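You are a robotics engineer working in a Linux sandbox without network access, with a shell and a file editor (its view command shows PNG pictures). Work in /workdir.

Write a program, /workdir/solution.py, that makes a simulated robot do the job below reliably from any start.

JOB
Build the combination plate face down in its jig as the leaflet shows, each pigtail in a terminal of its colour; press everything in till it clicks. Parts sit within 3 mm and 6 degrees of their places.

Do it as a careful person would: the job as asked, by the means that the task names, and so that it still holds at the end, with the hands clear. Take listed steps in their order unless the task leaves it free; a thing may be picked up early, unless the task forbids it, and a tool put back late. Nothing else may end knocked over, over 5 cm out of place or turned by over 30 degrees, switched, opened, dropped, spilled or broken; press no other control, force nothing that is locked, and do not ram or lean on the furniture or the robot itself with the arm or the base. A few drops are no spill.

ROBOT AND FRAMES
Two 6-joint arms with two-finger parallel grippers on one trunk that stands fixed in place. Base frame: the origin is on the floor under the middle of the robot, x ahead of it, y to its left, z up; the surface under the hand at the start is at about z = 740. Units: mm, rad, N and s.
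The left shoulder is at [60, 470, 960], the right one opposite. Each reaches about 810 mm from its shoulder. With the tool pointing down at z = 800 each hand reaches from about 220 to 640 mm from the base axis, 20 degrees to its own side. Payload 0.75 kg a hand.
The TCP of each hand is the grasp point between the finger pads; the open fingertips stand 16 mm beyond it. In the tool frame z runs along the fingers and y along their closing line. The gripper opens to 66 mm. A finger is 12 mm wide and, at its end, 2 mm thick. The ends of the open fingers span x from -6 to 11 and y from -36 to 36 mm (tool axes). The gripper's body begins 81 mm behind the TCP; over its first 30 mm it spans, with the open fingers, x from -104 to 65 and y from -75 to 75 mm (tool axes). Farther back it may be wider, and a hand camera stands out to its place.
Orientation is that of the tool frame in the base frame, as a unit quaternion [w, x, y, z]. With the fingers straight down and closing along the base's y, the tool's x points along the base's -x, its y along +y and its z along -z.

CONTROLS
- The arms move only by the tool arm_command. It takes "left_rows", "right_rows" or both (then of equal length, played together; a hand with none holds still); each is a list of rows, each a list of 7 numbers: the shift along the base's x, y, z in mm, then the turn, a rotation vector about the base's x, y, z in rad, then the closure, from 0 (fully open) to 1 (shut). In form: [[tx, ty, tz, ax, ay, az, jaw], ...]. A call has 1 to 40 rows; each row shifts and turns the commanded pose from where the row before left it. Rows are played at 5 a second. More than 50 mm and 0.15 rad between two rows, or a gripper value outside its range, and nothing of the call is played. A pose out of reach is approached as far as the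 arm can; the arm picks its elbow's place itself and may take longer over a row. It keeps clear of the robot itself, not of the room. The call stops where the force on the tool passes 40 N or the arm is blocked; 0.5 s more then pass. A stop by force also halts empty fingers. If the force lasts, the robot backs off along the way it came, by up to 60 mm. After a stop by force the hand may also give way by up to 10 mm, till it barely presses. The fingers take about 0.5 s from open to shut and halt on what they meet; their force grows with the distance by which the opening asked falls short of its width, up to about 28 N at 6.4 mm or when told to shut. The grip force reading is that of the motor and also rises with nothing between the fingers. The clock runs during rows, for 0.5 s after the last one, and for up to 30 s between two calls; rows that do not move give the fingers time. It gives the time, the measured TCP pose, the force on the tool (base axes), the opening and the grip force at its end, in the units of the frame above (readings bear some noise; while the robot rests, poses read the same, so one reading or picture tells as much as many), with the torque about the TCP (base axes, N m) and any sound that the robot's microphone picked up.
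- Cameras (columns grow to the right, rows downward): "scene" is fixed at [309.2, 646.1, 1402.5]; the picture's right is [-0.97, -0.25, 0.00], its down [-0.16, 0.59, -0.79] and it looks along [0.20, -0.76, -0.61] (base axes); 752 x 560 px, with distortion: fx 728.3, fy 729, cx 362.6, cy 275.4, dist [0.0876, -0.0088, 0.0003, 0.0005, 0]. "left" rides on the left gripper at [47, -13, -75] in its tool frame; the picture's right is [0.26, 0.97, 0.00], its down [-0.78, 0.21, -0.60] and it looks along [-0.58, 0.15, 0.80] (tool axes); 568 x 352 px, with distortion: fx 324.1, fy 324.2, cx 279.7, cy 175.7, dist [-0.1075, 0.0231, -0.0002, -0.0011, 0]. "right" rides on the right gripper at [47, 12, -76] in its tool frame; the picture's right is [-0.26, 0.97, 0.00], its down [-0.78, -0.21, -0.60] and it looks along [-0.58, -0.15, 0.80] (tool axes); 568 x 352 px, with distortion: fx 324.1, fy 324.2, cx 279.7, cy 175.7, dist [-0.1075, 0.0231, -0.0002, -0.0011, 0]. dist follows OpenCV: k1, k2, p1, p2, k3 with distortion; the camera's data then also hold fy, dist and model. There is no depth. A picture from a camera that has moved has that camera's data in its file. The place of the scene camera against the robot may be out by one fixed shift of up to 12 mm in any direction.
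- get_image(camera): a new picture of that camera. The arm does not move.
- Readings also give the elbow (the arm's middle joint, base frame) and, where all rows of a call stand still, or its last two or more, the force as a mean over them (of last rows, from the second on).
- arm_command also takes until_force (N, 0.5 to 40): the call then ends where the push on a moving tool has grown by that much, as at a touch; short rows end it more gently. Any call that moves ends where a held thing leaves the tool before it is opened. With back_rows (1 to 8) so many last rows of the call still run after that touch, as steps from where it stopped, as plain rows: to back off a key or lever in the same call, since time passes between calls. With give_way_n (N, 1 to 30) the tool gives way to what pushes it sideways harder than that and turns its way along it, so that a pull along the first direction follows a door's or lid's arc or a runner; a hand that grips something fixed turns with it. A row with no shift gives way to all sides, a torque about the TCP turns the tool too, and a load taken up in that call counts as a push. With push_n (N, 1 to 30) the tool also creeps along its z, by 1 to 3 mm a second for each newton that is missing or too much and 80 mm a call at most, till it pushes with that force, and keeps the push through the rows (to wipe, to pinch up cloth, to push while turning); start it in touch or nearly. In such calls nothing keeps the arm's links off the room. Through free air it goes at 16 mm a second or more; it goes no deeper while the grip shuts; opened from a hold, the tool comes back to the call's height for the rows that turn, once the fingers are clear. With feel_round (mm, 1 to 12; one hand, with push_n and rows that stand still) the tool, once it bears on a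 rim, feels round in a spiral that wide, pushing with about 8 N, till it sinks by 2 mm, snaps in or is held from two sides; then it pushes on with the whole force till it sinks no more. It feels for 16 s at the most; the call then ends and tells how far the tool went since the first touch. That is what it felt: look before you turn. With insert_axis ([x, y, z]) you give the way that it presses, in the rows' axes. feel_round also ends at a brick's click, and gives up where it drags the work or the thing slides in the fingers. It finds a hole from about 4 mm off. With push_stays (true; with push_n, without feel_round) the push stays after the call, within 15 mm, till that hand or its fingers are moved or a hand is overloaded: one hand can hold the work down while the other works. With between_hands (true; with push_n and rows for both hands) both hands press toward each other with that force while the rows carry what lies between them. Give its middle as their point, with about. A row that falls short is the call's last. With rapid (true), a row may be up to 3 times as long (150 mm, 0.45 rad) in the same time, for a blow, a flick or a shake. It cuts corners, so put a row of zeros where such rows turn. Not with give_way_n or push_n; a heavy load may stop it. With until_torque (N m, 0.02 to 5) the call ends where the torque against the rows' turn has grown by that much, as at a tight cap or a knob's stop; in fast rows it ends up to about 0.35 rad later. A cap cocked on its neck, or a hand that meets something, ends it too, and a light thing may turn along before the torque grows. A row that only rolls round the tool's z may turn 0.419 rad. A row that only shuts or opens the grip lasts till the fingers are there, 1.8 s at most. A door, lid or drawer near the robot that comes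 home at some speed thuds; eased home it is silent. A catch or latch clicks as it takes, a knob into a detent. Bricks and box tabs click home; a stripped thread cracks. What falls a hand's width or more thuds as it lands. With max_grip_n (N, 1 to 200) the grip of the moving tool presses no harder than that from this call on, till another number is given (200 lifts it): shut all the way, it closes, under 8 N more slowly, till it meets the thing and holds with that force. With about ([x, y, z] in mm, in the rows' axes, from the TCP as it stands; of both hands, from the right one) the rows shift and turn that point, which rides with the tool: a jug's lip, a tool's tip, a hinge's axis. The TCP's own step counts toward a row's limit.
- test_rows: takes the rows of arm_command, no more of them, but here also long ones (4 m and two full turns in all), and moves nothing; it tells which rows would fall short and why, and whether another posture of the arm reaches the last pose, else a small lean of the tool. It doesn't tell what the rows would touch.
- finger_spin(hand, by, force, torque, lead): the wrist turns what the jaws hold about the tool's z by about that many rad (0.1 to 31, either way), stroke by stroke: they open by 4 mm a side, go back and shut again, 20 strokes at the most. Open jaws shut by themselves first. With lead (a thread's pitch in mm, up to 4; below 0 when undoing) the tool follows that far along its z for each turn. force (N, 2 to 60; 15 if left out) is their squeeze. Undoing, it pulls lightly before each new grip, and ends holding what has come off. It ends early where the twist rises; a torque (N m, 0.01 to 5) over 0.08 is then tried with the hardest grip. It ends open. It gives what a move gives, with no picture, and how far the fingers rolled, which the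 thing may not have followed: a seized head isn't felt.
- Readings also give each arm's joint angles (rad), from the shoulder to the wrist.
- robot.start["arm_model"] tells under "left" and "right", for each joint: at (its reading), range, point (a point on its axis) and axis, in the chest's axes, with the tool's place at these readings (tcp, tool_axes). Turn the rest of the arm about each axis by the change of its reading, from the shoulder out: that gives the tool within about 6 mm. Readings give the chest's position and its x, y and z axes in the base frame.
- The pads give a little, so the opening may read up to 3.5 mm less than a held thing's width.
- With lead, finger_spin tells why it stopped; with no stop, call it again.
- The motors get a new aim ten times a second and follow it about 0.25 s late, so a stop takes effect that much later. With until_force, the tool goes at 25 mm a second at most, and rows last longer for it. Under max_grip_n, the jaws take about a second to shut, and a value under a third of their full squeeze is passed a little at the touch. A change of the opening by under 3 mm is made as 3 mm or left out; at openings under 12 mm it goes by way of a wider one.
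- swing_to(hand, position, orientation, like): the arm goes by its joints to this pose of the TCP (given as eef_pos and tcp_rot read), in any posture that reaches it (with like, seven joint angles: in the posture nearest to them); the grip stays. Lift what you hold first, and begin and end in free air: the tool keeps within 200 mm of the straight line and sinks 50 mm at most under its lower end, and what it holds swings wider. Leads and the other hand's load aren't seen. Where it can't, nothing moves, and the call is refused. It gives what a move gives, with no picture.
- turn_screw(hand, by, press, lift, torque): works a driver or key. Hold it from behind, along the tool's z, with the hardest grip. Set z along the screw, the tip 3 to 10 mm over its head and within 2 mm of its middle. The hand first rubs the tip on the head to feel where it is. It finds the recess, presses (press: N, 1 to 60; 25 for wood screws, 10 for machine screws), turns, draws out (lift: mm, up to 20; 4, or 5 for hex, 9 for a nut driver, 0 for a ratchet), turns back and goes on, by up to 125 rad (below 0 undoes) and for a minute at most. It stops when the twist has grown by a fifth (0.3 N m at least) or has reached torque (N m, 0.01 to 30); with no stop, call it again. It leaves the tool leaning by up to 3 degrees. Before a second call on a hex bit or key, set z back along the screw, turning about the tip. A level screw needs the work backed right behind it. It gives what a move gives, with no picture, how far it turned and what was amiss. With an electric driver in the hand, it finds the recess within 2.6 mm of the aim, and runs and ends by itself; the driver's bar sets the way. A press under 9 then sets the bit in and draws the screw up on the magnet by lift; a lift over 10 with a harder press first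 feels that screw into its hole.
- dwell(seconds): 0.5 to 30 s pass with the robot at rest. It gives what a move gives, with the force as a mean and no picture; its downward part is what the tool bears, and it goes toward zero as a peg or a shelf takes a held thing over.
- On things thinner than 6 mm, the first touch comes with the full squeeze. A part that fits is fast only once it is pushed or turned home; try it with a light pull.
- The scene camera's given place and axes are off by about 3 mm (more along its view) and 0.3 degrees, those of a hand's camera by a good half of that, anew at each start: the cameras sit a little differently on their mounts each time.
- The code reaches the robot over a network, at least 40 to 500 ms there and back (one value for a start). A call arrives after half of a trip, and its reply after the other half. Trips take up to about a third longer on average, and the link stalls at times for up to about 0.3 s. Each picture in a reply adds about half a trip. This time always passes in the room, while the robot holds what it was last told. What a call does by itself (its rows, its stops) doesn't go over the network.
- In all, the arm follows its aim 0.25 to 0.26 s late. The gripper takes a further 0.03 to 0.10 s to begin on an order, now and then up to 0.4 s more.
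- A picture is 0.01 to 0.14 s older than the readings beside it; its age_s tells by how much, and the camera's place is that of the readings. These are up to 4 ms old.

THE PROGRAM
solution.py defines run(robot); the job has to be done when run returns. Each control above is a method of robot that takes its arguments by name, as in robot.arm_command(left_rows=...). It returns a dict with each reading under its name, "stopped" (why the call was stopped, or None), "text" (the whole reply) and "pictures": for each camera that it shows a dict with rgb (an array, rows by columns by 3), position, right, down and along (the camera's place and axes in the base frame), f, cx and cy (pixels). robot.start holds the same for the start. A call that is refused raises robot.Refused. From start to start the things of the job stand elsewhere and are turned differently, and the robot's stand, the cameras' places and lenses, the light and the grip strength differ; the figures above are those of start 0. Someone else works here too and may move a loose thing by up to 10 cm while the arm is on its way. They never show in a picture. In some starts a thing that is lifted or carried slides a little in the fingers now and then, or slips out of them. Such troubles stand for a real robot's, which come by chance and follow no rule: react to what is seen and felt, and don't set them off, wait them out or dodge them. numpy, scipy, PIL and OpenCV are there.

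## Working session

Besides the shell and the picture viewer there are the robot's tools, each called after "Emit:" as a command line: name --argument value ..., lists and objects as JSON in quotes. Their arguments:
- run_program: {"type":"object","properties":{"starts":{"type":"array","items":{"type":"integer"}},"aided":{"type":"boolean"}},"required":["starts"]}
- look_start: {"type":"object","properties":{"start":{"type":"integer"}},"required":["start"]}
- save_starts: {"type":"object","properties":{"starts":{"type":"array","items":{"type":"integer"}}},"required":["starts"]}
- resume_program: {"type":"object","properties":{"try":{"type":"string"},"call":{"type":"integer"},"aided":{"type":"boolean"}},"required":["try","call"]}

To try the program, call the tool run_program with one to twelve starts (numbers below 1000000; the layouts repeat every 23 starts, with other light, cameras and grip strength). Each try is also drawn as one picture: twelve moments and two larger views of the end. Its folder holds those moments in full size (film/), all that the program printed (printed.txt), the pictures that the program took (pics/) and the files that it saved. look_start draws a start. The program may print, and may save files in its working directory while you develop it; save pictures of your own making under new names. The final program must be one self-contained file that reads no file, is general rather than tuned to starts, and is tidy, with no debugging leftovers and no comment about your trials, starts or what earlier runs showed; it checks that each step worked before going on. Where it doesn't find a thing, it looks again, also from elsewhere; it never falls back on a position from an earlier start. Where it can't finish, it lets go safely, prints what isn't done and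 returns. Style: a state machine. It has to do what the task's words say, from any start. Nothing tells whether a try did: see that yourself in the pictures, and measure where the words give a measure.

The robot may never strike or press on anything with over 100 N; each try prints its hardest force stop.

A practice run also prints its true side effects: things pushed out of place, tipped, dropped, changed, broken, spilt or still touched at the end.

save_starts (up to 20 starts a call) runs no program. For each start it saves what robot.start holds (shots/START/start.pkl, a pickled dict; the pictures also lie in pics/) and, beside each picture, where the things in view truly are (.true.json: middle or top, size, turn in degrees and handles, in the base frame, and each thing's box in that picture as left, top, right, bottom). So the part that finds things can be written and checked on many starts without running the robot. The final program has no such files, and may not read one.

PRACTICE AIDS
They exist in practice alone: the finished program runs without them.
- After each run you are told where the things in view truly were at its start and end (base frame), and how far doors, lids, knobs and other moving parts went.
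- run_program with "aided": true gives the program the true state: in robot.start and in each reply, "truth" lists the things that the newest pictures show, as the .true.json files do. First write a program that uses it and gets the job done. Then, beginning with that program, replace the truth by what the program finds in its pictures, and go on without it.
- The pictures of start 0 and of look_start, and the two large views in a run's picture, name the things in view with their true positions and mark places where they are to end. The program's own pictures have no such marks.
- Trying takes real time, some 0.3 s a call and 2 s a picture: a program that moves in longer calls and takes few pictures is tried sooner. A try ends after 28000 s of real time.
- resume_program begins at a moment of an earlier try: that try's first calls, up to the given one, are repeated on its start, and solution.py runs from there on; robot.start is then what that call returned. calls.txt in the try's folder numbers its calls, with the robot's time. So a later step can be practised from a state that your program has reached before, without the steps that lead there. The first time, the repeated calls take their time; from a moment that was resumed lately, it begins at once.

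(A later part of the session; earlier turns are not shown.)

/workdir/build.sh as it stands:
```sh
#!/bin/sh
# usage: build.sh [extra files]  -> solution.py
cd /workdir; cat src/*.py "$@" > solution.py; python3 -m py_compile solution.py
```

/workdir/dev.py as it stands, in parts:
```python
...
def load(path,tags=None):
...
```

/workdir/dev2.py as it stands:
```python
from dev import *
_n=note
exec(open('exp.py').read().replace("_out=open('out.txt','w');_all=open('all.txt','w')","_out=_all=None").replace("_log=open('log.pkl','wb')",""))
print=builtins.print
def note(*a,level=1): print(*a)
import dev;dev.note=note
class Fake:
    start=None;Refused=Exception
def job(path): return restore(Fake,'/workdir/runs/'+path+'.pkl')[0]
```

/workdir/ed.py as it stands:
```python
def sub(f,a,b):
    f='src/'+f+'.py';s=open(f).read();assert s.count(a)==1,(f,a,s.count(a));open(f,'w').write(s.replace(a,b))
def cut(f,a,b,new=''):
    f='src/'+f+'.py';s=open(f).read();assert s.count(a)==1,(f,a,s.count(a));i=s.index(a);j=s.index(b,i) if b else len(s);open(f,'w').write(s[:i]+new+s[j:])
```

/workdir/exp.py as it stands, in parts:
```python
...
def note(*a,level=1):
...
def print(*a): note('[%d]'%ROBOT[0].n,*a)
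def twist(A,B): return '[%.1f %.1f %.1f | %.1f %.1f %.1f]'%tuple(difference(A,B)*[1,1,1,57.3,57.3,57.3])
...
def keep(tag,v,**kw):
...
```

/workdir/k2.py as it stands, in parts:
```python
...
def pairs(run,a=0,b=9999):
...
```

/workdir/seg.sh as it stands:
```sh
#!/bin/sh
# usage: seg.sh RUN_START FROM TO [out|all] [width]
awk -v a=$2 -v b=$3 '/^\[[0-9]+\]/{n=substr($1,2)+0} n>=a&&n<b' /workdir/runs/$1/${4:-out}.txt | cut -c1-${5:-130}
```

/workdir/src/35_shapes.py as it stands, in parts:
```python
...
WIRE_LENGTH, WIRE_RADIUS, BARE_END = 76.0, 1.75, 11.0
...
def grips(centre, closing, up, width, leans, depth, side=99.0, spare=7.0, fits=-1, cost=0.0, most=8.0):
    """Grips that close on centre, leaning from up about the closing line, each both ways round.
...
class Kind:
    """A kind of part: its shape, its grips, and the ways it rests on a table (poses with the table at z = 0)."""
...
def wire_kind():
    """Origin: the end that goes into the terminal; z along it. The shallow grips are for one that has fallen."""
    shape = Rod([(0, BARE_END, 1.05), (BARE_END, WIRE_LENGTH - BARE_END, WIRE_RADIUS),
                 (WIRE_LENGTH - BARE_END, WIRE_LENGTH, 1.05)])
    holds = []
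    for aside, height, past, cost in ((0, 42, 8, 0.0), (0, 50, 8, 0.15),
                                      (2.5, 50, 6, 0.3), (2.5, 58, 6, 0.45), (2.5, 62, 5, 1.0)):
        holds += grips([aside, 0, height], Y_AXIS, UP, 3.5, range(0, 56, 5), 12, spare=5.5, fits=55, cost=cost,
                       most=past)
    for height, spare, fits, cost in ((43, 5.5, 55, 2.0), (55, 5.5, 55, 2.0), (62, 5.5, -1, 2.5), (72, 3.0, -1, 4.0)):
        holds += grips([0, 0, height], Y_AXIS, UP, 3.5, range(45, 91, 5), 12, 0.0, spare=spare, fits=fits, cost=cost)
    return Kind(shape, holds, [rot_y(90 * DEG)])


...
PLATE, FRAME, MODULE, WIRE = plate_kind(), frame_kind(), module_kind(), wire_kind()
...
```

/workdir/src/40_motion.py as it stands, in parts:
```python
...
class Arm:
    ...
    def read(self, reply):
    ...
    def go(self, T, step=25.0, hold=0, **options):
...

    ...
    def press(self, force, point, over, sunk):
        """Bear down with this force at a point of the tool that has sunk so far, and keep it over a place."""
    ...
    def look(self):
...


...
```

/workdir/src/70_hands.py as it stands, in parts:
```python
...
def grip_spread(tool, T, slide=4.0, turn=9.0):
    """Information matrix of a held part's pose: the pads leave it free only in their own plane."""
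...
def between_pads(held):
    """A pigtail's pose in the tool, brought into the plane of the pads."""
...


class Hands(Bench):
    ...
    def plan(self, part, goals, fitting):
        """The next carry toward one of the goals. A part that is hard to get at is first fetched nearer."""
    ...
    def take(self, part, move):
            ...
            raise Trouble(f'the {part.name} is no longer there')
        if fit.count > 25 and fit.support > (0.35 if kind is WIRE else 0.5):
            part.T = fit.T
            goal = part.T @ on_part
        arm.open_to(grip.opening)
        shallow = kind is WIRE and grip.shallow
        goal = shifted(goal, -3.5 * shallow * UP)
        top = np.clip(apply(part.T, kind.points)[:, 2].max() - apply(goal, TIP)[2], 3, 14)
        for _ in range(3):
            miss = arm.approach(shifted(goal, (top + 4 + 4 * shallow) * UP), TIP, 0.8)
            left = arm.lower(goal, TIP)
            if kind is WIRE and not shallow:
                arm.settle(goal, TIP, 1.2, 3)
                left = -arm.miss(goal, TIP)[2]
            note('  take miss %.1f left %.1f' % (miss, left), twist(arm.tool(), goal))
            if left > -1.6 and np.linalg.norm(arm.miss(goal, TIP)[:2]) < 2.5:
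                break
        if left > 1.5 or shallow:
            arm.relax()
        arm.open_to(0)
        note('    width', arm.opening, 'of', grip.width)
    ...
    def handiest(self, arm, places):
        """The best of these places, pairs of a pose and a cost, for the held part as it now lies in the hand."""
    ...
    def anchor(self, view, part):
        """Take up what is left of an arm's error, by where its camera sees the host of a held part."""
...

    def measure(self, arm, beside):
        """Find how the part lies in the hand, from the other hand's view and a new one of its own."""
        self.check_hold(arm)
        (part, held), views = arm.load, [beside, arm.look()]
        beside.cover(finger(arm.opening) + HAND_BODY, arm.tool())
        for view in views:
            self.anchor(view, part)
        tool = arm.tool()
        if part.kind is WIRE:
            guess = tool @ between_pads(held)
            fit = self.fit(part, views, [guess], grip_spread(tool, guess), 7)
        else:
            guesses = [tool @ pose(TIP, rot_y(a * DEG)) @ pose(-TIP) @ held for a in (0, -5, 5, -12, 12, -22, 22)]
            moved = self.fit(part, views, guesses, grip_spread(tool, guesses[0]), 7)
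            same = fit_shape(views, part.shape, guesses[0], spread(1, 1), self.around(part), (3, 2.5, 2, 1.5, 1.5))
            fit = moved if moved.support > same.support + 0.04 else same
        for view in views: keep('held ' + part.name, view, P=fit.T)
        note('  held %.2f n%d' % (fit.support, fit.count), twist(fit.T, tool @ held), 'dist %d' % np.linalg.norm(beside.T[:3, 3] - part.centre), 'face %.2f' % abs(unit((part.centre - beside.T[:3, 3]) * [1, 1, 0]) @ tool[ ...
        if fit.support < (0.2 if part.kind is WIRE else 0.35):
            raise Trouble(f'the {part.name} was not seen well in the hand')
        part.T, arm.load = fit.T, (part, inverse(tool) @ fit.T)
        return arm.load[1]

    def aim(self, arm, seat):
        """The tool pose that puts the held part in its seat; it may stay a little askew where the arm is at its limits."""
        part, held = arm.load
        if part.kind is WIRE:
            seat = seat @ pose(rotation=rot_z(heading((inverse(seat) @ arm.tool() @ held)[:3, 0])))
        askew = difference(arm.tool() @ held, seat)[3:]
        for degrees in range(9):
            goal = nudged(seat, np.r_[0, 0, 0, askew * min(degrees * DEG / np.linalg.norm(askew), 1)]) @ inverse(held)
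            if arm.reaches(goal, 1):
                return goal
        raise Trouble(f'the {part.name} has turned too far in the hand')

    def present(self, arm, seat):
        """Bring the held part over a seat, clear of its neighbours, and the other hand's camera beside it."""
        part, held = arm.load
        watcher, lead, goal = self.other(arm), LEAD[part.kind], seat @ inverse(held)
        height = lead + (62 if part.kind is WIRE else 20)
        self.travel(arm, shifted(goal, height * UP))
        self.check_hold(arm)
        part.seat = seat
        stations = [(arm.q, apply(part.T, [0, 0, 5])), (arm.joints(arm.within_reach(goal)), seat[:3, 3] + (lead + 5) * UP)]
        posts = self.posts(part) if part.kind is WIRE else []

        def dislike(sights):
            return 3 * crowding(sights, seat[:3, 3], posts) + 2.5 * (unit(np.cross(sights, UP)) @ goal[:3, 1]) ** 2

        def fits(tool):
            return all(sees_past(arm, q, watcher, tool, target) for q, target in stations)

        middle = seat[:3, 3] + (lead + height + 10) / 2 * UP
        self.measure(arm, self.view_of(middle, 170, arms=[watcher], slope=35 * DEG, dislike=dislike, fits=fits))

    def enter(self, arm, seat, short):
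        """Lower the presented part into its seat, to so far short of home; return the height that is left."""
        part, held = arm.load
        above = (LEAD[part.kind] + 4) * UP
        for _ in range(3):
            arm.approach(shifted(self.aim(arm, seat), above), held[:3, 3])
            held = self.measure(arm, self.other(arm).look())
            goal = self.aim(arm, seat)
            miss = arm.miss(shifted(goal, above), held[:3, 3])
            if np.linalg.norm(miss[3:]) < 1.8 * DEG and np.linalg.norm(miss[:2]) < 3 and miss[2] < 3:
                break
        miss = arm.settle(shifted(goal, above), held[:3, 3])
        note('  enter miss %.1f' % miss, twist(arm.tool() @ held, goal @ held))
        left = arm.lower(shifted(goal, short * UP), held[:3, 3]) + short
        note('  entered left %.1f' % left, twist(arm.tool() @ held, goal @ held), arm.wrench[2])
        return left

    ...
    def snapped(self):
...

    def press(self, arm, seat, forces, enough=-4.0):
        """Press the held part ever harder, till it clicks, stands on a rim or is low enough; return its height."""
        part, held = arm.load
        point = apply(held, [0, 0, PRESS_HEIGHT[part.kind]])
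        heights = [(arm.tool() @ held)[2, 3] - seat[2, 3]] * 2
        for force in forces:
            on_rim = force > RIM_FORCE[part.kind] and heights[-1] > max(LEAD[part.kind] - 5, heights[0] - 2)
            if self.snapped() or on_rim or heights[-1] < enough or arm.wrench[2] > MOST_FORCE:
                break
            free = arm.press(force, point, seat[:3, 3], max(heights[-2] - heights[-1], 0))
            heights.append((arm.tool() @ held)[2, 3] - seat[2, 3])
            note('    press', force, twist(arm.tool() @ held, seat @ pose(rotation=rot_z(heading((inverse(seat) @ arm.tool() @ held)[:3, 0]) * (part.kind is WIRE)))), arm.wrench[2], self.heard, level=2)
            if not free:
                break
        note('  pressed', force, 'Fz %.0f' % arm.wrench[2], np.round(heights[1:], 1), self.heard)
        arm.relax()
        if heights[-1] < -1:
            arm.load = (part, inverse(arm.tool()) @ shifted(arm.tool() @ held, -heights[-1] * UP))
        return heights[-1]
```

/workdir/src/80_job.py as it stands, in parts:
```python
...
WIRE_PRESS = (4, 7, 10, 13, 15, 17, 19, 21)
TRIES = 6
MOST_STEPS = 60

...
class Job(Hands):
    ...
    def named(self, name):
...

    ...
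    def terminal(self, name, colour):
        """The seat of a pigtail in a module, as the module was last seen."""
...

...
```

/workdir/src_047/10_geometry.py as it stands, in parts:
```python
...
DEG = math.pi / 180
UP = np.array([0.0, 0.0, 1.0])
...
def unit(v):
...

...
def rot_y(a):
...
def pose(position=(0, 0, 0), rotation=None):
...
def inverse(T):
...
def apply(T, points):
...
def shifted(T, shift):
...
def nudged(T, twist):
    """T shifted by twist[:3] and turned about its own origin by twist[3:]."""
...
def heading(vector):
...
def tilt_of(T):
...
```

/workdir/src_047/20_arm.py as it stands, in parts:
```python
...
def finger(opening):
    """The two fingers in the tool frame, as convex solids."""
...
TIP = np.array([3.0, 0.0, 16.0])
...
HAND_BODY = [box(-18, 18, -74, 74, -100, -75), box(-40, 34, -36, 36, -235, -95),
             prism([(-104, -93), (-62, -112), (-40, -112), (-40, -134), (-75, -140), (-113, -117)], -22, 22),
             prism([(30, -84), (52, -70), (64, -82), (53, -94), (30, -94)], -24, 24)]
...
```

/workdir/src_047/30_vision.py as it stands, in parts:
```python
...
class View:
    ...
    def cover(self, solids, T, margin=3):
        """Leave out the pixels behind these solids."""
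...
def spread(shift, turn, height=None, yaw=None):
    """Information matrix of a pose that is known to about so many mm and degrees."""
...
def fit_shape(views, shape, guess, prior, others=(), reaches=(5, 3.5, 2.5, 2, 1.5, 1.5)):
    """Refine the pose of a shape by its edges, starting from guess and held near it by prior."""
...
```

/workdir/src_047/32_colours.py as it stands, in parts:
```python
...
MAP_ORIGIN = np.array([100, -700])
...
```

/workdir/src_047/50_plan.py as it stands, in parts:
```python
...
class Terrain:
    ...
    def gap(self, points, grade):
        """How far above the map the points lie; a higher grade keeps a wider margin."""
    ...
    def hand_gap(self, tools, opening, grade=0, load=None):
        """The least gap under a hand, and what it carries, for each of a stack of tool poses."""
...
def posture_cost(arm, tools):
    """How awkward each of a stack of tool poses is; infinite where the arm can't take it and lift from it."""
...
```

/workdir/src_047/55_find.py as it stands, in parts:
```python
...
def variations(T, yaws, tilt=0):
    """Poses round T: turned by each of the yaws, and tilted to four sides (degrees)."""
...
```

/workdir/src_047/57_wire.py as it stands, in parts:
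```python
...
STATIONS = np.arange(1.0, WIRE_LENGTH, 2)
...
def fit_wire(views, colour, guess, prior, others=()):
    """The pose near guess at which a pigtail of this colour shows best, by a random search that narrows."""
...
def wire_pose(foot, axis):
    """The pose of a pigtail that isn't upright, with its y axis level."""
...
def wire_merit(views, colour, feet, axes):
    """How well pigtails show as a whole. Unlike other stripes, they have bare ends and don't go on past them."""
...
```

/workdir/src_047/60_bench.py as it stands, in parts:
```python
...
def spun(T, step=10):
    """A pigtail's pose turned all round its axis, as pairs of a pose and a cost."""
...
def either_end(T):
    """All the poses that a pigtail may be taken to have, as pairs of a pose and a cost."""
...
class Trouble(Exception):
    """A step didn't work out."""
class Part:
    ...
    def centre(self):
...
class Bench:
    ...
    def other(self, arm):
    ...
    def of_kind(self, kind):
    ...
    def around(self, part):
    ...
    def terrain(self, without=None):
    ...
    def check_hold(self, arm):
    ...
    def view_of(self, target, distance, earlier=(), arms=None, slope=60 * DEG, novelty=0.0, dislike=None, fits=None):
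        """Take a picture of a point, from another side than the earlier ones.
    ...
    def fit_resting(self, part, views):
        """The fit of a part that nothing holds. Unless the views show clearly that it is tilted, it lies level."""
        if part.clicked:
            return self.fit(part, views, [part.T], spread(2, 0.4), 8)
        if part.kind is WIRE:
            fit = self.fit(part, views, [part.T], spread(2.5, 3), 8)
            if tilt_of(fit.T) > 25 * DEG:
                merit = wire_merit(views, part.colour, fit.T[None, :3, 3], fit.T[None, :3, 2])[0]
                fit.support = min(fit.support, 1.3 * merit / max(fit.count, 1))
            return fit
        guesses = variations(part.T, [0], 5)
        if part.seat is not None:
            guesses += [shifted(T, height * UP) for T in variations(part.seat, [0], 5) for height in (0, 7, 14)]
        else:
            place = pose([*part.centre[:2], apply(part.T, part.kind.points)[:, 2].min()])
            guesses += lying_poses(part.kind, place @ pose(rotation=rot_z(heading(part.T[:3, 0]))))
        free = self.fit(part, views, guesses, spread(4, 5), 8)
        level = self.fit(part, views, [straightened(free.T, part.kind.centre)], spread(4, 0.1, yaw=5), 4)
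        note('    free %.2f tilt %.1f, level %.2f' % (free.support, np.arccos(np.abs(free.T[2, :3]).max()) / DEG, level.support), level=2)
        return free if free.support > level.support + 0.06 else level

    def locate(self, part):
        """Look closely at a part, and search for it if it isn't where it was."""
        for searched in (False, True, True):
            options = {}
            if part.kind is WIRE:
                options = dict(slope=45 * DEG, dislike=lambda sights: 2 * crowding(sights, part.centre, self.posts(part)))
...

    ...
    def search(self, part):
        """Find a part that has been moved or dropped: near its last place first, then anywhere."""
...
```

```bash
cd /workdir && cat > k13.py <<'E'
from k2 import *
import glob,re
Z=[]
for run in sorted(glob.glob('runs/047_start*')):
    run=run[5:];txt=open('runs/%s/out.txt'%run).read().split('Step: read pigtails')[1]
    lines=[l for l in txt.split('\n') if l.startswith('  held')]
    for (J,w,o,first),l in zip(pairs(run),lines):
        if not first and o.d['n'] not in (1443,): continue
        tw=np.array(re.search(r'\[(.*)\]',l).group(1).replace('|','').split(),float)*[1,1,1,DEG,DEG,DEG]
        tool=o.d['tool'];c=o.tag[5:].split()[0];g=nudged(o.d['P'],-tw);g=tool@between_pads(inverse(tool)@g)
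        a=fit_wire([w,o],c,g,grip_spread(tool,g,1.3,2.0));b=fit_wire([w,o],c,g,grip_spread(tool,g,4,20))
        m=[wire_merit([w,o],c,f.T[None,:3,3],f.T[None,:3,2])[0] for f in (a,b)]
        d=np.linalg.norm((a.T-b.T)[:3,3]);Z.append(np.r_[(a.T-g)[:3,3],m[1]-m[0],m[0],a.support])
        if d>4 or m[1]-m[0]>4: print(run[4:],o.d['n'],c,'%.2f %.2f merit %.1f %.1f'%(a.support,b.support,*m),twist(a.T,g),twist(b.T,g))
Z=np.array(Z);print(len(Z),np.percentile(Z,[0,5,50,95,100],axis=0).round(1))
E
python3 k13.py
```

```text
start17 1003 blue 0.68 0.73 merit -12.3 23.4 [3.0 -0.0 -1.9 | -3.4 0.3 -0.8] [1.3 -2.0 -17.3 | -5.9 2.1 1.9]
start17 1443 yellow 0.10 0.13 merit -4.4 -3.3 [0.9 -0.4 0.4 | -0.2 -0.9 -0.1] [1.3 6.5 1.5 | 4.0 -0.9 0.0]
start18 1404 white 0.58 0.47 merit 3.4 -8.9 [2.3 2.5 0.3 | 0.9 -1.2 0.0] [-1.8 -0.1 -2.0 | -2.3 3.3 -0.2]
start19 811 red 0.80 0.76 merit 25.7 25.9 [5.0 1.2 0.0 | 0.8 -1.9 -0.1] [4.7 1.1 -4.2 | 0.6 -1.2 0.0]
start6 1338 black 0.45 0.51 merit 0.3 13.6 [-1.3 -1.5 -0.9 | -2.0 1.4 -0.3] [-1.9 -1.5 -8.9 | -1.6 1.8 -1.8]
start8 1451 white 0.62 0.59 merit 0.4 9.4 [0.8 1.0 -1.0 | 0.3 -0.6 -0.1] [-24.9 -13.3 -2.8 | -9.2 17.0 1.1]
74 [[ -4.4  -4.1  -4.8 -12.3 -12.3   0.1]
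 [ -2.4  -2.   -1.8  -2.2   1.4   0.5]
 [  0.4   0.    0.2   0.2  13.3   0.7]
 [  3.6   2.4   1.4   2.3  27.    0.8]
 [  5.    3.4   3.1  35.7  34.5   0.9]]
```

```bash
cd /workdir && cat > q.py <<'E'
import glob,re,numpy as np
ok=[];bad=[]
for r in glob.glob('runs/04[3-7]_start*/all.txt'):
    t=open(r).read()
    if 'fit pigtail' not in t: continue
    m=[]
    for l in t[t.index('fit pigtail'):].split('\n'):
        if l.startswith('    press '):
            if 'snap' not in l: m.append(np.hypot(*map(float,re.search(r'\[(\S+) (\S+)',l).groups())))
        if l.startswith('  pressed'):
            (ok if 'snap' in l else bad).append(max(m+[0]));m=[]
print(len(ok),np.sort(ok)[-12:].round(1),np.sort(bad)[-8:].round(1))
E
python3 q.py; ./seg.sh 047_start4 1 9999 out 150 | grep -A22 "locate white" | tail -20 | grep -v "enter miss"
```

```text
65 [ 3.8  4.   4.2  4.3  4.3  4.6  4.8  5.4  5.9  7.4  7.7 10.2] [ 4.1  4.4  5.   5.2  6.5  8.8  8.8 24.4]
  take miss 0.7 left -0.5 [0.3 0.0 -0.5 | 0.3 -0.1 0.2]
    width 2.2 of 3.5
  held 0.60 n35 [-0.1 1.0 -0.8 | 0.5 -0.6 -0.0] dist 253 face 1.00
  held 0.56 n31 [0.5 0.1 0.5 | 0.1 -0.4 -0.0] dist 277 face 1.00
  entered left 4.3 [2.3 1.1 4.3 | 0.8 -1.1 0.2] 3.2
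      (1350 arm_command:  / snap)
  pressed 15 Fz 17 [ 4.3  1.   0.6  0.5 -0.6] ['snap']
[1354] Step: fit pigtail
[1354] Step: check
  locate plate 0.80 n605 [490.9 -82.  763.1] moved [0.6 0.9 1.3 | 0.1 -0.0 0.2]
  sits plate [-0.1 1.5 1.2 | 0.1 -0.0 0.0]
  check blue pigtail 0.59 n105 [-1.3 -2.1 0.2 | 0.2 -0.2 0.1]
  check green pigtail 0.55 n105 [-1.4 -1.9 0.3 | 0.6 0.0 -0.0]
  check red pigtail 0.63 n104 [-1.7 -2.1 -0.2 | 0.2 0.2 -0.1]
  check black pigtail 0.46 n105 [-0.5 -2.0 -0.6 | -0.2 -0.0 0.2]
  check brown pigtail 0.55 n106 [-0.6 -1.9 -0.3 | 0.1 0.4 0.0]
  check yellow pigtail 0.75 n104 [-1.9 -3.5 -0.6 | -0.2 -0.1 0.2]
  check white pigtail 0.57 n107 [-1.2 -3.1 0.6 | 0.3 -0.4 0.1]
[1378] The plate is built.
```

```bash
cd /workdir && cat > q.py <<'E'
from ed import *
cut('70_hands','    def measure(self, arm, beside):','    def aim(','''    def measure(self, arm, beside, roomy):
        """Find how the part lies in the hand, from the other hand's view and a new one of its own."""
        self.check_hold(arm)
        (part, held), views = arm.load, [beside, arm.look()]
        beside.cover(finger(arm.opening) + HAND_BODY, arm.tool())
        for view in views:
            self.anchor(view, part)
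        tool = arm.tool()
        fit = self.fit_held_wire(arm, views, roomy) if part.kind is WIRE else self.fit_held(arm, views)
        for view in views: keep('held ' + part.name, view, P=fit.T)
        note('  held %.2f n%d' % (fit.support, fit.count), twist(fit.T, tool @ held), 'dist %d' % np.linalg.norm(beside.T[:3, 3] - part.centre), 'face %.2f' % abs(unit((part.centre - beside.T[:3, 3]) * [1, 1, 0]) @ tool[:3, 1]))
        part.T, arm.load = fit.T, (part, inverse(tool) @ fit.T)
        return arm.load[1]

    def fit_held(self, arm, views):
        """The fit of a held part: as it was taken, unless the views show clearly that it has slid or swung."""
        (part, held), tool = arm.load, arm.tool()
        guesses = [tool @ pose(TIP, rot_y(a * DEG)) @ pose(-TIP) @ held for a in (0, -5, 5, -12, 12, -22, 22)]
        moved = self.fit(part, views, guesses, grip_spread(tool, guesses[0]), 7)
        same = fit_shape(views, part.shape, guesses[0], spread(1, 1), self.around(part), (3, 2.5, 2, 1.5, 1.5))
        fit = moved if moved.support > same.support + 0.04 else same
        if fit.support < 0.35:
            raise Trouble(f'the {part.name} was not seen well in the hand')
        return fit

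    def fit_held_wire(self, arm, views, roomy):
        """The fit of a held pigtail. A great change is believed only if it shows before a second background too."""
        (part, held), tool = arm.load, arm.tool()
        guess = tool @ between_pads(held)
        same = self.fit(part, views, [guess], grip_spread(tool, guess, 1.5, 2.5), 7)
        if not roomy:
            return same
        moved = self.fit(part, views, [guess], grip_spread(tool, guess, 9, 22), 7)

        def advantage(views):
            poses = arm.tool() @ inverse(tool) @ np.array([moved.T, same.T])
            note('    advantage', wire_merit(views, part.colour, poses[:, :3, 3], poses[:, :3, 2]), twist(moved.T, guess), level=2)
            return np.subtract(*wire_merit(views, part.colour, poses[:, :3, 3], poses[:, :3, 2]))

        if advantage(views) < 4:
            return same
        arm.go(shifted(tool, 15 * (UP + unit(np.cross(part.centre - views[0].T[:3, 3], UP)))), hold=2)
        again = self.other(arm).look()
        again.cover(finger(arm.opening) + HAND_BODY, arm.tool())
        return moved if advantage([again]) > 2 else same

''')
sub('70_hands',"        self.measure(arm, self.view_of(middle, 170, arms=[watcher], slope=35 * DEG, dislike=dislike, fits=fits))",
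"        beside = self.view_of(middle, 170, arms=[watcher], slope=35 * DEG, dislike=dislike, fits=fits)\n        self.measure(arm, beside, roomy=True)")
sub('70_hands',"self.measure(arm, self.other(arm).look())","self.measure(arm, self.other(arm).look(), roomy=False)")
sub('70_hands','''            if self.snapped() or on_rim or heights''','''            astray = part.kind is WIRE and np.linalg.norm((apply(arm.tool(), point) - seat[:3, 3])[:2]) > 5
            if self.snapped() or on_rim or astray or heights''')
sub('80_job','''        for _ in range(3):
            self.present(arm, self.handiest(arm, spun(seat)))
            self.enter(arm, seat, 4)
            self.press(arm, seat, WIRE_PRESS)
''','''        for side_step in WIRE_SIDE_STEPS:
            self.present(arm, self.handiest(arm, spun(seat)))
            aim = shifted(seat, side_step * arm.tool()[:3, 1])
            self.enter(arm, aim, 4)
            self.press(arm, aim, WIRE_PRESS)
''')
sub('80_job','TRIES = 6\n','WIRE_SIDE_STEPS = (0.0, 0.0, 2.0, -2.0, 0.0, 0.0)\nTRIES = 6\n')
E
python3 q.py; ./build.sh exp.py; sed -i 's/grip_spread(tool,g,1.3,2.0)/grip_spread(tool,g,1.5,2.5)/; s/grip_spread(tool,g,4,20)/grip_spread(tool,g,9,22)/' k13.py; python3 k13.py | head -12
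cat > k14.py <<'E'
from dev2 import *
for ck,name in (('047_start17/ck1519','yellow'),):
    J=job(ck);p=J.named(name+' pigtail');print(p.T[:3,3],p.T[:3,2],'block',J.block[:3,3],heading(J.block[:3,0])/DEG,[(q.name,q.centre.round()) for q in J.of_kind(WIRE) if not q.clicked])
    t=J.terrain(p);S=either_end(p.T)
    for g in WIRE.grips[120::20]:
        pass
    tools=np.array([T for T,_ in S])[:,None]@np.array([g.T for g in WIRE.grips])
    pc=np.stack([posture_cost(a,tools) for a in J.arms]).min(0)
    ok=np.isfinite(pc);g=t.hand_gap(tools[ok],14.5,0);print(ok.sum(),np.sort(g)[-10:])
E
python3 k14.py; ./seg.sh 047_start16 1100 9999 out 130 | grep -v "Step\|sits\|locate plate" | tail -28
```

```text
start16 929 blue 0.77 0.75 merit 19.6 19.5 [-4.3 -3.7 -2.5 | -0.4 0.7 -2.2] [-3.5 -3.3 -6.9 | 0.2 -0.6 -0.2]
start17 1003 blue 0.71 0.80 merit -8.7 27.3 [2.8 -0.0 -3.6 | -4.7 -0.1 0.7] [1.5 -1.9 -20.5 | -5.3 1.4 -1.1]
start17 1443 yellow 0.10 0.45 merit -4.2 10.8 [0.8 0.5 0.9 | 0.2 -1.0 0.0] [4.8 15.5 22.1 | 47.8 -9.3 0.6]
start18 1404 white 0.57 0.46 merit 3.2 -3.7 [2.3 2.6 -0.1 | 0.9 -1.2 -0.0] [-11.8 -10.8 -14.6 | -9.8 11.1 1.7]
start19 811 red 0.80 0.76 merit 25.2 25.4 [5.0 1.2 0.2 | 0.8 -1.8 -0.2] [5.0 1.2 -4.8 | 0.6 -1.3 -1.1]
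start4 1131 white 0.59 0.49 merit 3.4 -3.5 [4.1 3.4 -2.0 | 1.4 -2.7 0.2] [-24.5 -22.4 3.5 | -11.3 12.7 0.1]
start6 1338 black 0.47 0.50 merit 3.4 13.3 [-1.5 -1.6 -2.7 | -2.1 1.8 -0.4] [-0.9 -1.3 -10.8 | -1.7 1.3 -0.4]
start6 1526 white 0.54 0.49 merit 2.5 6.9 [-2.2 -0.7 -0.1 | 0.4 -0.6 0.0] [-2.7 -0.2 -15.0 | 0.9 0.2 0.3]
start8 1451 white 0.61 0.58 merit 0.2 12.3 [0.8 1.0 -1.0 | 0.4 -0.6 0.1] [-26.0 -14.1 -5.4 | -9.7 17.2 -0.4]
74 [[ -4.3  -3.7  -4.8 -13.   -8.7   0.1]
 [ -2.5  -2.1  -2.2  -2.3   2.3   0.5]
 [  0.5   0.1   0.2   0.3  13.1   0.7]
[ 506.96 -221.57  762.49] [0.94 0.35 0.02] block [ 528.95 -218.11  762.26] -0.4086070271804845 [('yellow pigtail', array([ 542., -208.,  763.])), ('white pigtail', array([ 511., -235.,  788.]))]
1121 [1.41 1.58 1.62 1.91 2.88 4.1  5.24 5.24 6.28 6.28]
  enter miss 0.6 [0.5 -0.4 17.1 | -0.4 0.2 0.0]
  entered left 10.9 [5.6 3.8 10.9 | 0.3 -0.7 0.0] 6.3
  held 0.68 n42 [-4.5 -2.8 -1.2 | -2.7 4.3 -0.4] dist 219 face 0.95
  held 0.74 n42 [0.1 0.2 0.6 | 0.3 -0.2 -0.0] dist 220 face 0.96
  enter miss 0.3 [0.2 -0.2 15.9 | 0.4 0.1 0.0]
  entered left 10.2 [4.4 3.3 10.2 | 1.1 -0.8 -0.1] 7.4
      TRUTH 1504 green pigtail [57, -22, -58] t90
  locate green pigtail 0.10 n60 [ 546.3 -170.9  796. ] moved [-3.5 -1.8 -2.9 | 2.3 -0.4 -0.4]
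  block 0.91 [0.3 -0.2 -0.1 | 0.1 0.0 -0.0]
  locate green pigtail 0.82 n130 [ 610.1 -192.5  743.3] moved [-1.9 -1.1 3.7 | 2.3 1.0 1.3]
  move right cost 5.5 width 3.5 own 2.0 lean [44, 50] True [485. -10. 780.]
  hover 0.84 n19 [0.4 -0.2 -0.5 | 0.6 0.3 0.3]
  take miss 0.6 left 3.9 [1.8 -0.2 3.8 | 1.0 -0.1 -0.5]
    width 0.0 of 3.5
[1567] Trouble: the fingers missed the green pigtail
  locate green pigtail 0.85 n90 [ 612.6 -191.8  743.8] moved [-0.0 -0.4 0.4 | 0.1 -0.7 4.1]
  move right cost 5.6 width 3.5 own 2.0 lean [39, 55] True [485. -13. 780.]
  hover 0.82 n26 [-0.0 -0.3 -0.0 | 0.2 0.3 0.1]
  take miss 0.5 left 3.8 [2.4 0.6 3.6 | 0.8 -0.9 -0.4]
  take miss 0.7 left 3.6 [1.1 0.4 3.6 | -0.2 0.0 0.2]
      TRUTH 1604 green pigtail [6, 3, 0] t90
    width 0.0 of 3.5
[1605] Trouble: the fingers missed the green pigtail
  locate green pigtail 0.83 n80 [ 616.5 -189.5  742.6] moved [3.1 2.2 -0.3 | 0.8 0.8 1.4]
[1619] Trouble: no hand can take the green pigtail where it has to go
  locate green pigtail 0.83 n82 [ 616.5 -189.6  742.4] moved [0.1 -0.0 -0.8 | -1.0 -0.4 -0.2]
[1632] Trouble: no hand can take the green pigtail where it has to go
[1635] Not done: green pigtail, red pigtail, black pigtail, brown pigtail, yellow pigtail, white pigtail
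```

```bash
cd /workdir && grep -n "def unseen_ground" -B12 -A42 src/55_find.py; sed -n 60,122p src/20_arm.py | grep -v "^$" | tail -42
```

```text
153-def hole_poses(block):
154-    return [block @ pose(hole - HOLE_DEPTH * UP) for hole in BLOCK_HOLES]
155-
156-
157-def nearby(things, point):
158-    return [(shape, T) for shape, T in things if np.linalg.norm(T[:2, 3] - point[:2]) < 170]
159-
160-
161-def fine_map(height):
162-    return np.kron(height, np.ones((CELL, CELL))).astype(np.float32)
163-
164-
165:def unseen_ground():
166-    """A cautious map for the time before the table has been seen: high everywhere, and rising at the far side."""
167-    return fine_map(np.clip(TABLE_Z + STAND_SLOPE * (GRID[..., 0] - 650), UNKNOWN_TOP, STAND_TOP))
168-
169-
170-def ground_map(views):
171-    """How high the unknown things may stand. Wide patches that aren't table are stands, which lean away."""
172-    table, wood, other = np.zeros((3,) + GRID.shape[:2])
173-    for view in views:
174-        share, seen = from_above(view, surfaces(view), TABLE_Z)
175-        table += seen * (share[..., TABLE] > 0.5)
176-        wood += seen * (share[..., WOOD] > 0.5)
177-        other += seen * (share[..., PALE] > 0.5)
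178-    patches = ndimage.label(ndimage.binary_opening(table > 0))[0]
179-    bare = (patches > 0) & (np.bincount(patches.ravel())[patches] > 1500 / CELL ** 2)
180-    seen = bare | (wood + other > 0)
181-    blocked = (seen & ~bare & (other > wood)).astype(np.uint8)
182-    tall = ndimage.binary_fill_holes(cv2.morphologyEx(blocked, cv2.MORPH_CLOSE, disc(12 / CELL))) & ~bare
183-    tall = cv2.morphologyEx(tall.astype(np.uint8), cv2.MORPH_OPEN, disc(40 / CELL))
184-    solid = cv2.morphologyEx(blocked, cv2.MORPH_OPEN, disc(4 / CELL))
185-    height = np.select([bare, tall > 0, solid > 0], [TABLE_Z, TABLE_Z, TABLE_Z + 45], TRAY_FLOOR)
186-    distance, nearest = ndimage.distance_transform_edt(~seen, return_indices=True)
187-    height = np.where(distance * CELL < 75, height[tuple(nearest)], UNKNOWN_TOP)
188-    behind = np.cumsum(np.maximum.accumulate(tall * (GRID[..., 0] > 300), 0), 0) * CELL
189-    height = np.maximum(height, TABLE_Z + np.minimum(1.9 * behind, 290))
190-    height[GRID[..., 0] < 210] = UNKNOWN_TOP + 5
191-    return fine_map(height)
                  (0.9, apply(tool, [0, 0, -120]), 6))
        return sum(kg * 9.81e-3 * (np.cross(centre - points, -UP) * axes).sum(1) * (np.arange(6) < carriers)
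                   for kg, centre, carriers in masses)
def finger(opening):
    """The two fingers in the tool frame, as convex solids."""
    taper = [box(-2.3 - 0.215 * d, 7.3 + 0.228 * d, 0, 1.2 + 0.4 * d, 16 - d, 16 - d) for d in range(0, 81, 10)]
    knuckle = [(21, -41), (26, -46), (29.5, -50.7), (31, -54.8), (30, -58.5), (25, -63), (18, -67), (10, -50)]
    parts = [np.vstack(pair) for pair in zip(taper[:-1], taper[1:])]
    parts += [prism(knuckle, y, y + 9) for y in (0, 9, 18)]
    return mirrored([p + [0, opening / 2, 0] for p in parts], 1)
def surface(solids, spacing):
    """Points spread over the faces of convex solids."""
    points = []
    for solid in solids:
        for a, b, c in solid[ConvexHull(solid).simplices]:
            n = math.ceil(2 * max(np.linalg.norm([b - a, c - a, c - b], axis=1)) / spacing)
            points += [a + (b - a) * i / n + (c - a) * j / n for i in range(n + 1) for j in range(n + 1 - i)]
    points = np.array(points)
    kept = np.unique(np.round(points / spacing), axis=0, return_index=True)[1]
    return np.unique(np.vstack([points[kept]] + list(solids)), axis=0)
def prism(outline, y0, y1):
    """A solid with this outline in x and z."""
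    return np.array([(x, y, z) for x, z in outline for y in (y0, y1)], float)
def finger_slice(near, far):
    """The room that one finger takes between two distances from its tip."""
    return np.vstack([box(-np.clip(2.3 + 0.37 * d, 4.5, 27), max(10.5, 7.3 + 0.228 * d), 0, min(2 + 0.44 * d, 27),
                          16 - d, 16 - d) for d in (near, far)])
TIP = np.array([3.0, 0.0, 16.0])
TIP_HALF_WIDTH = 7.5
FINGERTIP = [finger_slice(0, 14), finger_slice(14, 30)]
FINGER_BACK = [finger_slice(30, 56),
               prism([(-24, -40), (21, -40), (30, -53), (30, -58), (18, -75), (-18, -75), (-27, -55)], 0, 27)]
HAND_BODY = [box(-18, 18, -74, 74, -100, -75), box(-40, 34, -36, 36, -235, -95),
             prism([(-104, -93), (-62, -112), (-40, -112), (-40, -134), (-75, -140), (-113, -117)], -22, 22),
             prism([(30, -84), (52, -70), (64, -82), (53, -94), (30, -94)], -24, 24)]
HAND_POINTS = [surface(FINGERTIP, 3), surface(FINGER_BACK, 6), surface(HAND_BODY, 8)]
def hand_solids(opening):
    return HAND_BODY + mirrored([solid + [0, opening / 2, 0] for solid in FINGERTIP + FINGER_BACK], 1)
def hand_points(opening):
    """Points on the fingertips, and on the rest of a hand with this opening."""
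    tips, backs = (np.vstack(mirrored([points + [0, opening / 2, 0]], 1)) for points in HAND_POINTS[:2])
    return tips, np.vstack([backs, HAND_POINTS[2]])
```

```bash
cd /workdir && cat > k14.py <<'E'
from dev2 import *
import glob
ims=[]
for ck in ('047_start16/ck1619','047_start8/ck1479','047_start17/ck1519'):
    J=job(ck);h=J.terrain().height
    im=cv2.applyColorMap(np.clip(np.sqrt(np.maximum(h-740,0))*22,0,255).astype(np.uint8),cv2.COLORMAP_TURBO)
    x0,y0=(np.array([250,-400])-MAP_ORIGIN).astype(int);ims.append(im[x0:x0+500,y0:y0+520][::-1,::-1])
cv2.imwrite('o.png',cv2.resize(np.hstack(ims),None,fx=.7,fy=.7,interpolation=cv2.INTER_AREA))
E
python3 k14.py; python3 - <<'E'
import cv2,glob,numpy as np
o=cv2.imread('/workdir/o.png');ims=[]
for s in (16,8,17):
    f=sorted(glob.glob('/workdir/runs/047_start%d/pics/*scene*.png'%s))[0];im=cv2.imread(f)[110:400,150:500];ims.append(cv2.resize(im,(364,302)))
cv2.imwrite('/workdir/o.png',np.vstack([o,np.hstack(ims)]))
E
```

```text
Traceback (most recent call last):
  File "/workdir/k14.py", line 5, in <module>
    J=job(ck);h=J.terrain().height
  File "/workdir/dev2.py", line 9, in job
    def job(path): return restore(Fake,'/workdir/runs/'+path+'.pkl')[0]
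                          ~~~~~~~^^^^^^^^^^^^^^^^^^^^^^^^^^^^^^^^^^^
  File "<string>", line 50, in restore
FileNotFoundError: [Errno 2] No such file or directory: '/workdir/runs/047_start16/ck1619.pkl'
Traceback (most recent call last):
  File "<stdin>", line 5, in <module>
ValueError: all the input array dimensions except for the concatenation axis must match exactly, but along dimension 1, the array at index 0 has size 966 and the array at index 1 has size 1092
```

View /workdir/o.png

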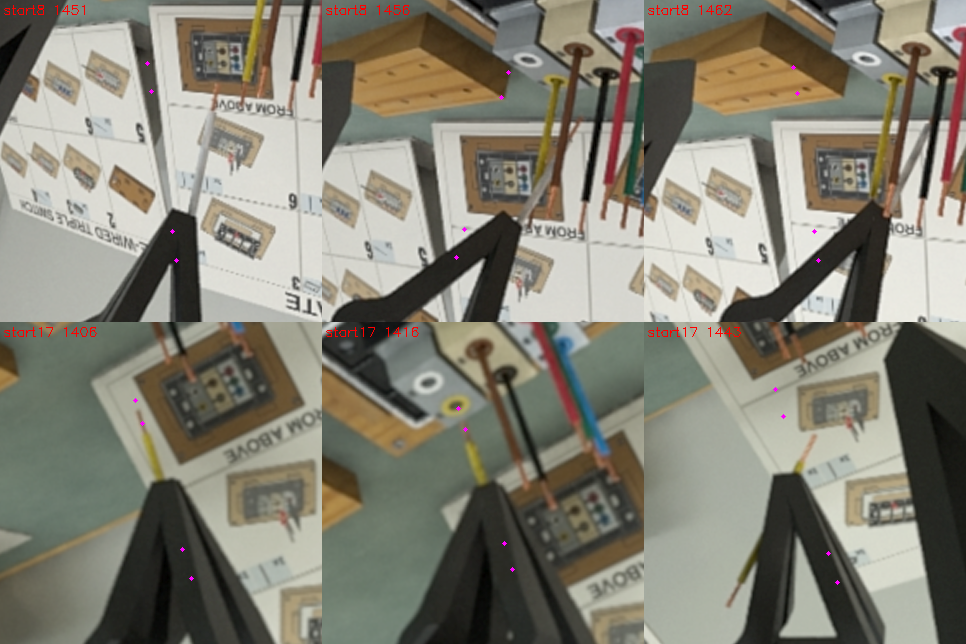

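```bash
cd /workdir && sed -i 's/ck1619/ck1620/' k14.py && python3 k14.py && python3 - <<'E'
import cv2,glob,numpy as np
o=cv2.imread('/workdir/o.png');ims=[]
for s in (16,8,17):
    f=sorted(glob.glob('/workdir/runs/047_start%d/film/*'%s))[-1];im=cv2.imread(f);ims.append(cv2.resize(im,(364,270),interpolation=cv2.INTER_AREA))
cv2.imwrite('/workdir/o.png',np.vstack([o,np.hstack(ims)]));print('ok')
E
```

```text
ok
```

View /workdir/o.png

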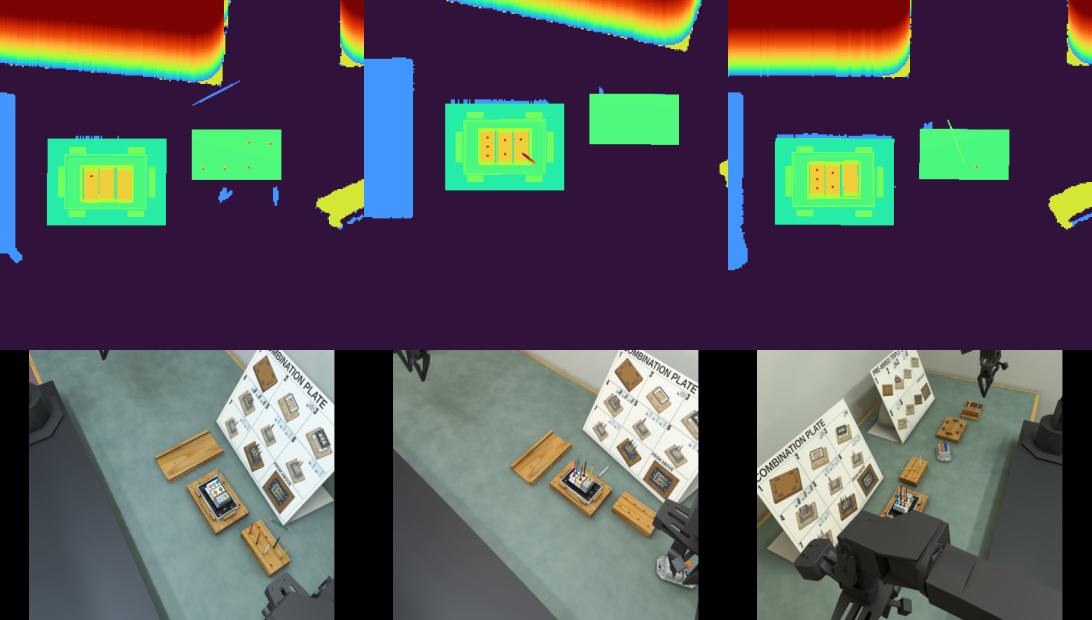

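```bash
cd /workdir && cat > q.py <<'E'
from ed import *
cut('60_bench','''        if part.kind is WIRE:
            fit = self.fit(part, views, [part.T], spread(2.5, 3), 8)''','        guesses = variations(part.T, [0], 5)','''        if part.kind is WIRE:
            return self.fit_resting_wire(part, views)
''')
sub('60_bench','''    def locate(self, part):
''','''    def fit_resting_wire(self, part, views):
        """The fit of a loose pigtail. Unless it stands in a hole, it has to show as a whole and to lie on something."""
        fit, terrain = self.fit(part, views, [part.T], spread(2.5, 3), 8), self.terrain(part)
        foot, axis = fit.T[:3, 3], fit.T[:3, 2]
        if tilt_of(fit.T) < 25 * DEG and terrain.gap(foot, 0) < -4:
            return fit
        merit = wire_merit(views, part.colour, foot[None], axis[None])[0]
        if abs(axis[2]) < 0.07:
            fit.T = wire_pose(foot + axis * UP * WIRE_LENGTH / 2, unit(axis * [1, 1, 0]))
        gaps = terrain.gap(apply(fit.T, np.outer(STATIONS, UP)), 0) - WIRE_RADIUS
        drop = gaps[gaps > -5].min(initial=np.inf)
        if drop < 5:
            fit.T = shifted(fit.T, -drop * UP)
        fit.support = min(fit.support, 1.3 * merit / max(fit.count, 1)) * (drop < 15)
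        return fit

    def locate(self, part):
''')
sub('35_shapes',"    return Kind(shape, holds, [rot_y(90 * DEG)])","    return Kind(shape, holds, [rot_y(-90 * DEG)])")
E
python3 q.py; ./build.sh exp.py; cat > k14.py <<'E'
from dev2 import *
for ck,name,z in (('047_start17/ck1519','yellow',764.1),('047_start16/ck1620','green',741.75)):
    J=job(ck);p=J.named(name+' pigtail');f=p.T[:3,3].copy();f[2]=z;p.T=wire_pose(f,unit(p.T[:3,2]*[1,1,0]))
    try: J.plan(p,spun(J.terminal('bell push' if name=='yellow' else 'socket',name)),True)
    except Trouble as t: print(t)
E
python3 k14.py
```

```text
  move right cost 11.0 width 3.5 own 2.0 lean [10, 0] False [321.   1. 742.]
  move right cost 13.7 width 3.5 own 2.5 lean [11, 5] False [321. -65. 742.]
```

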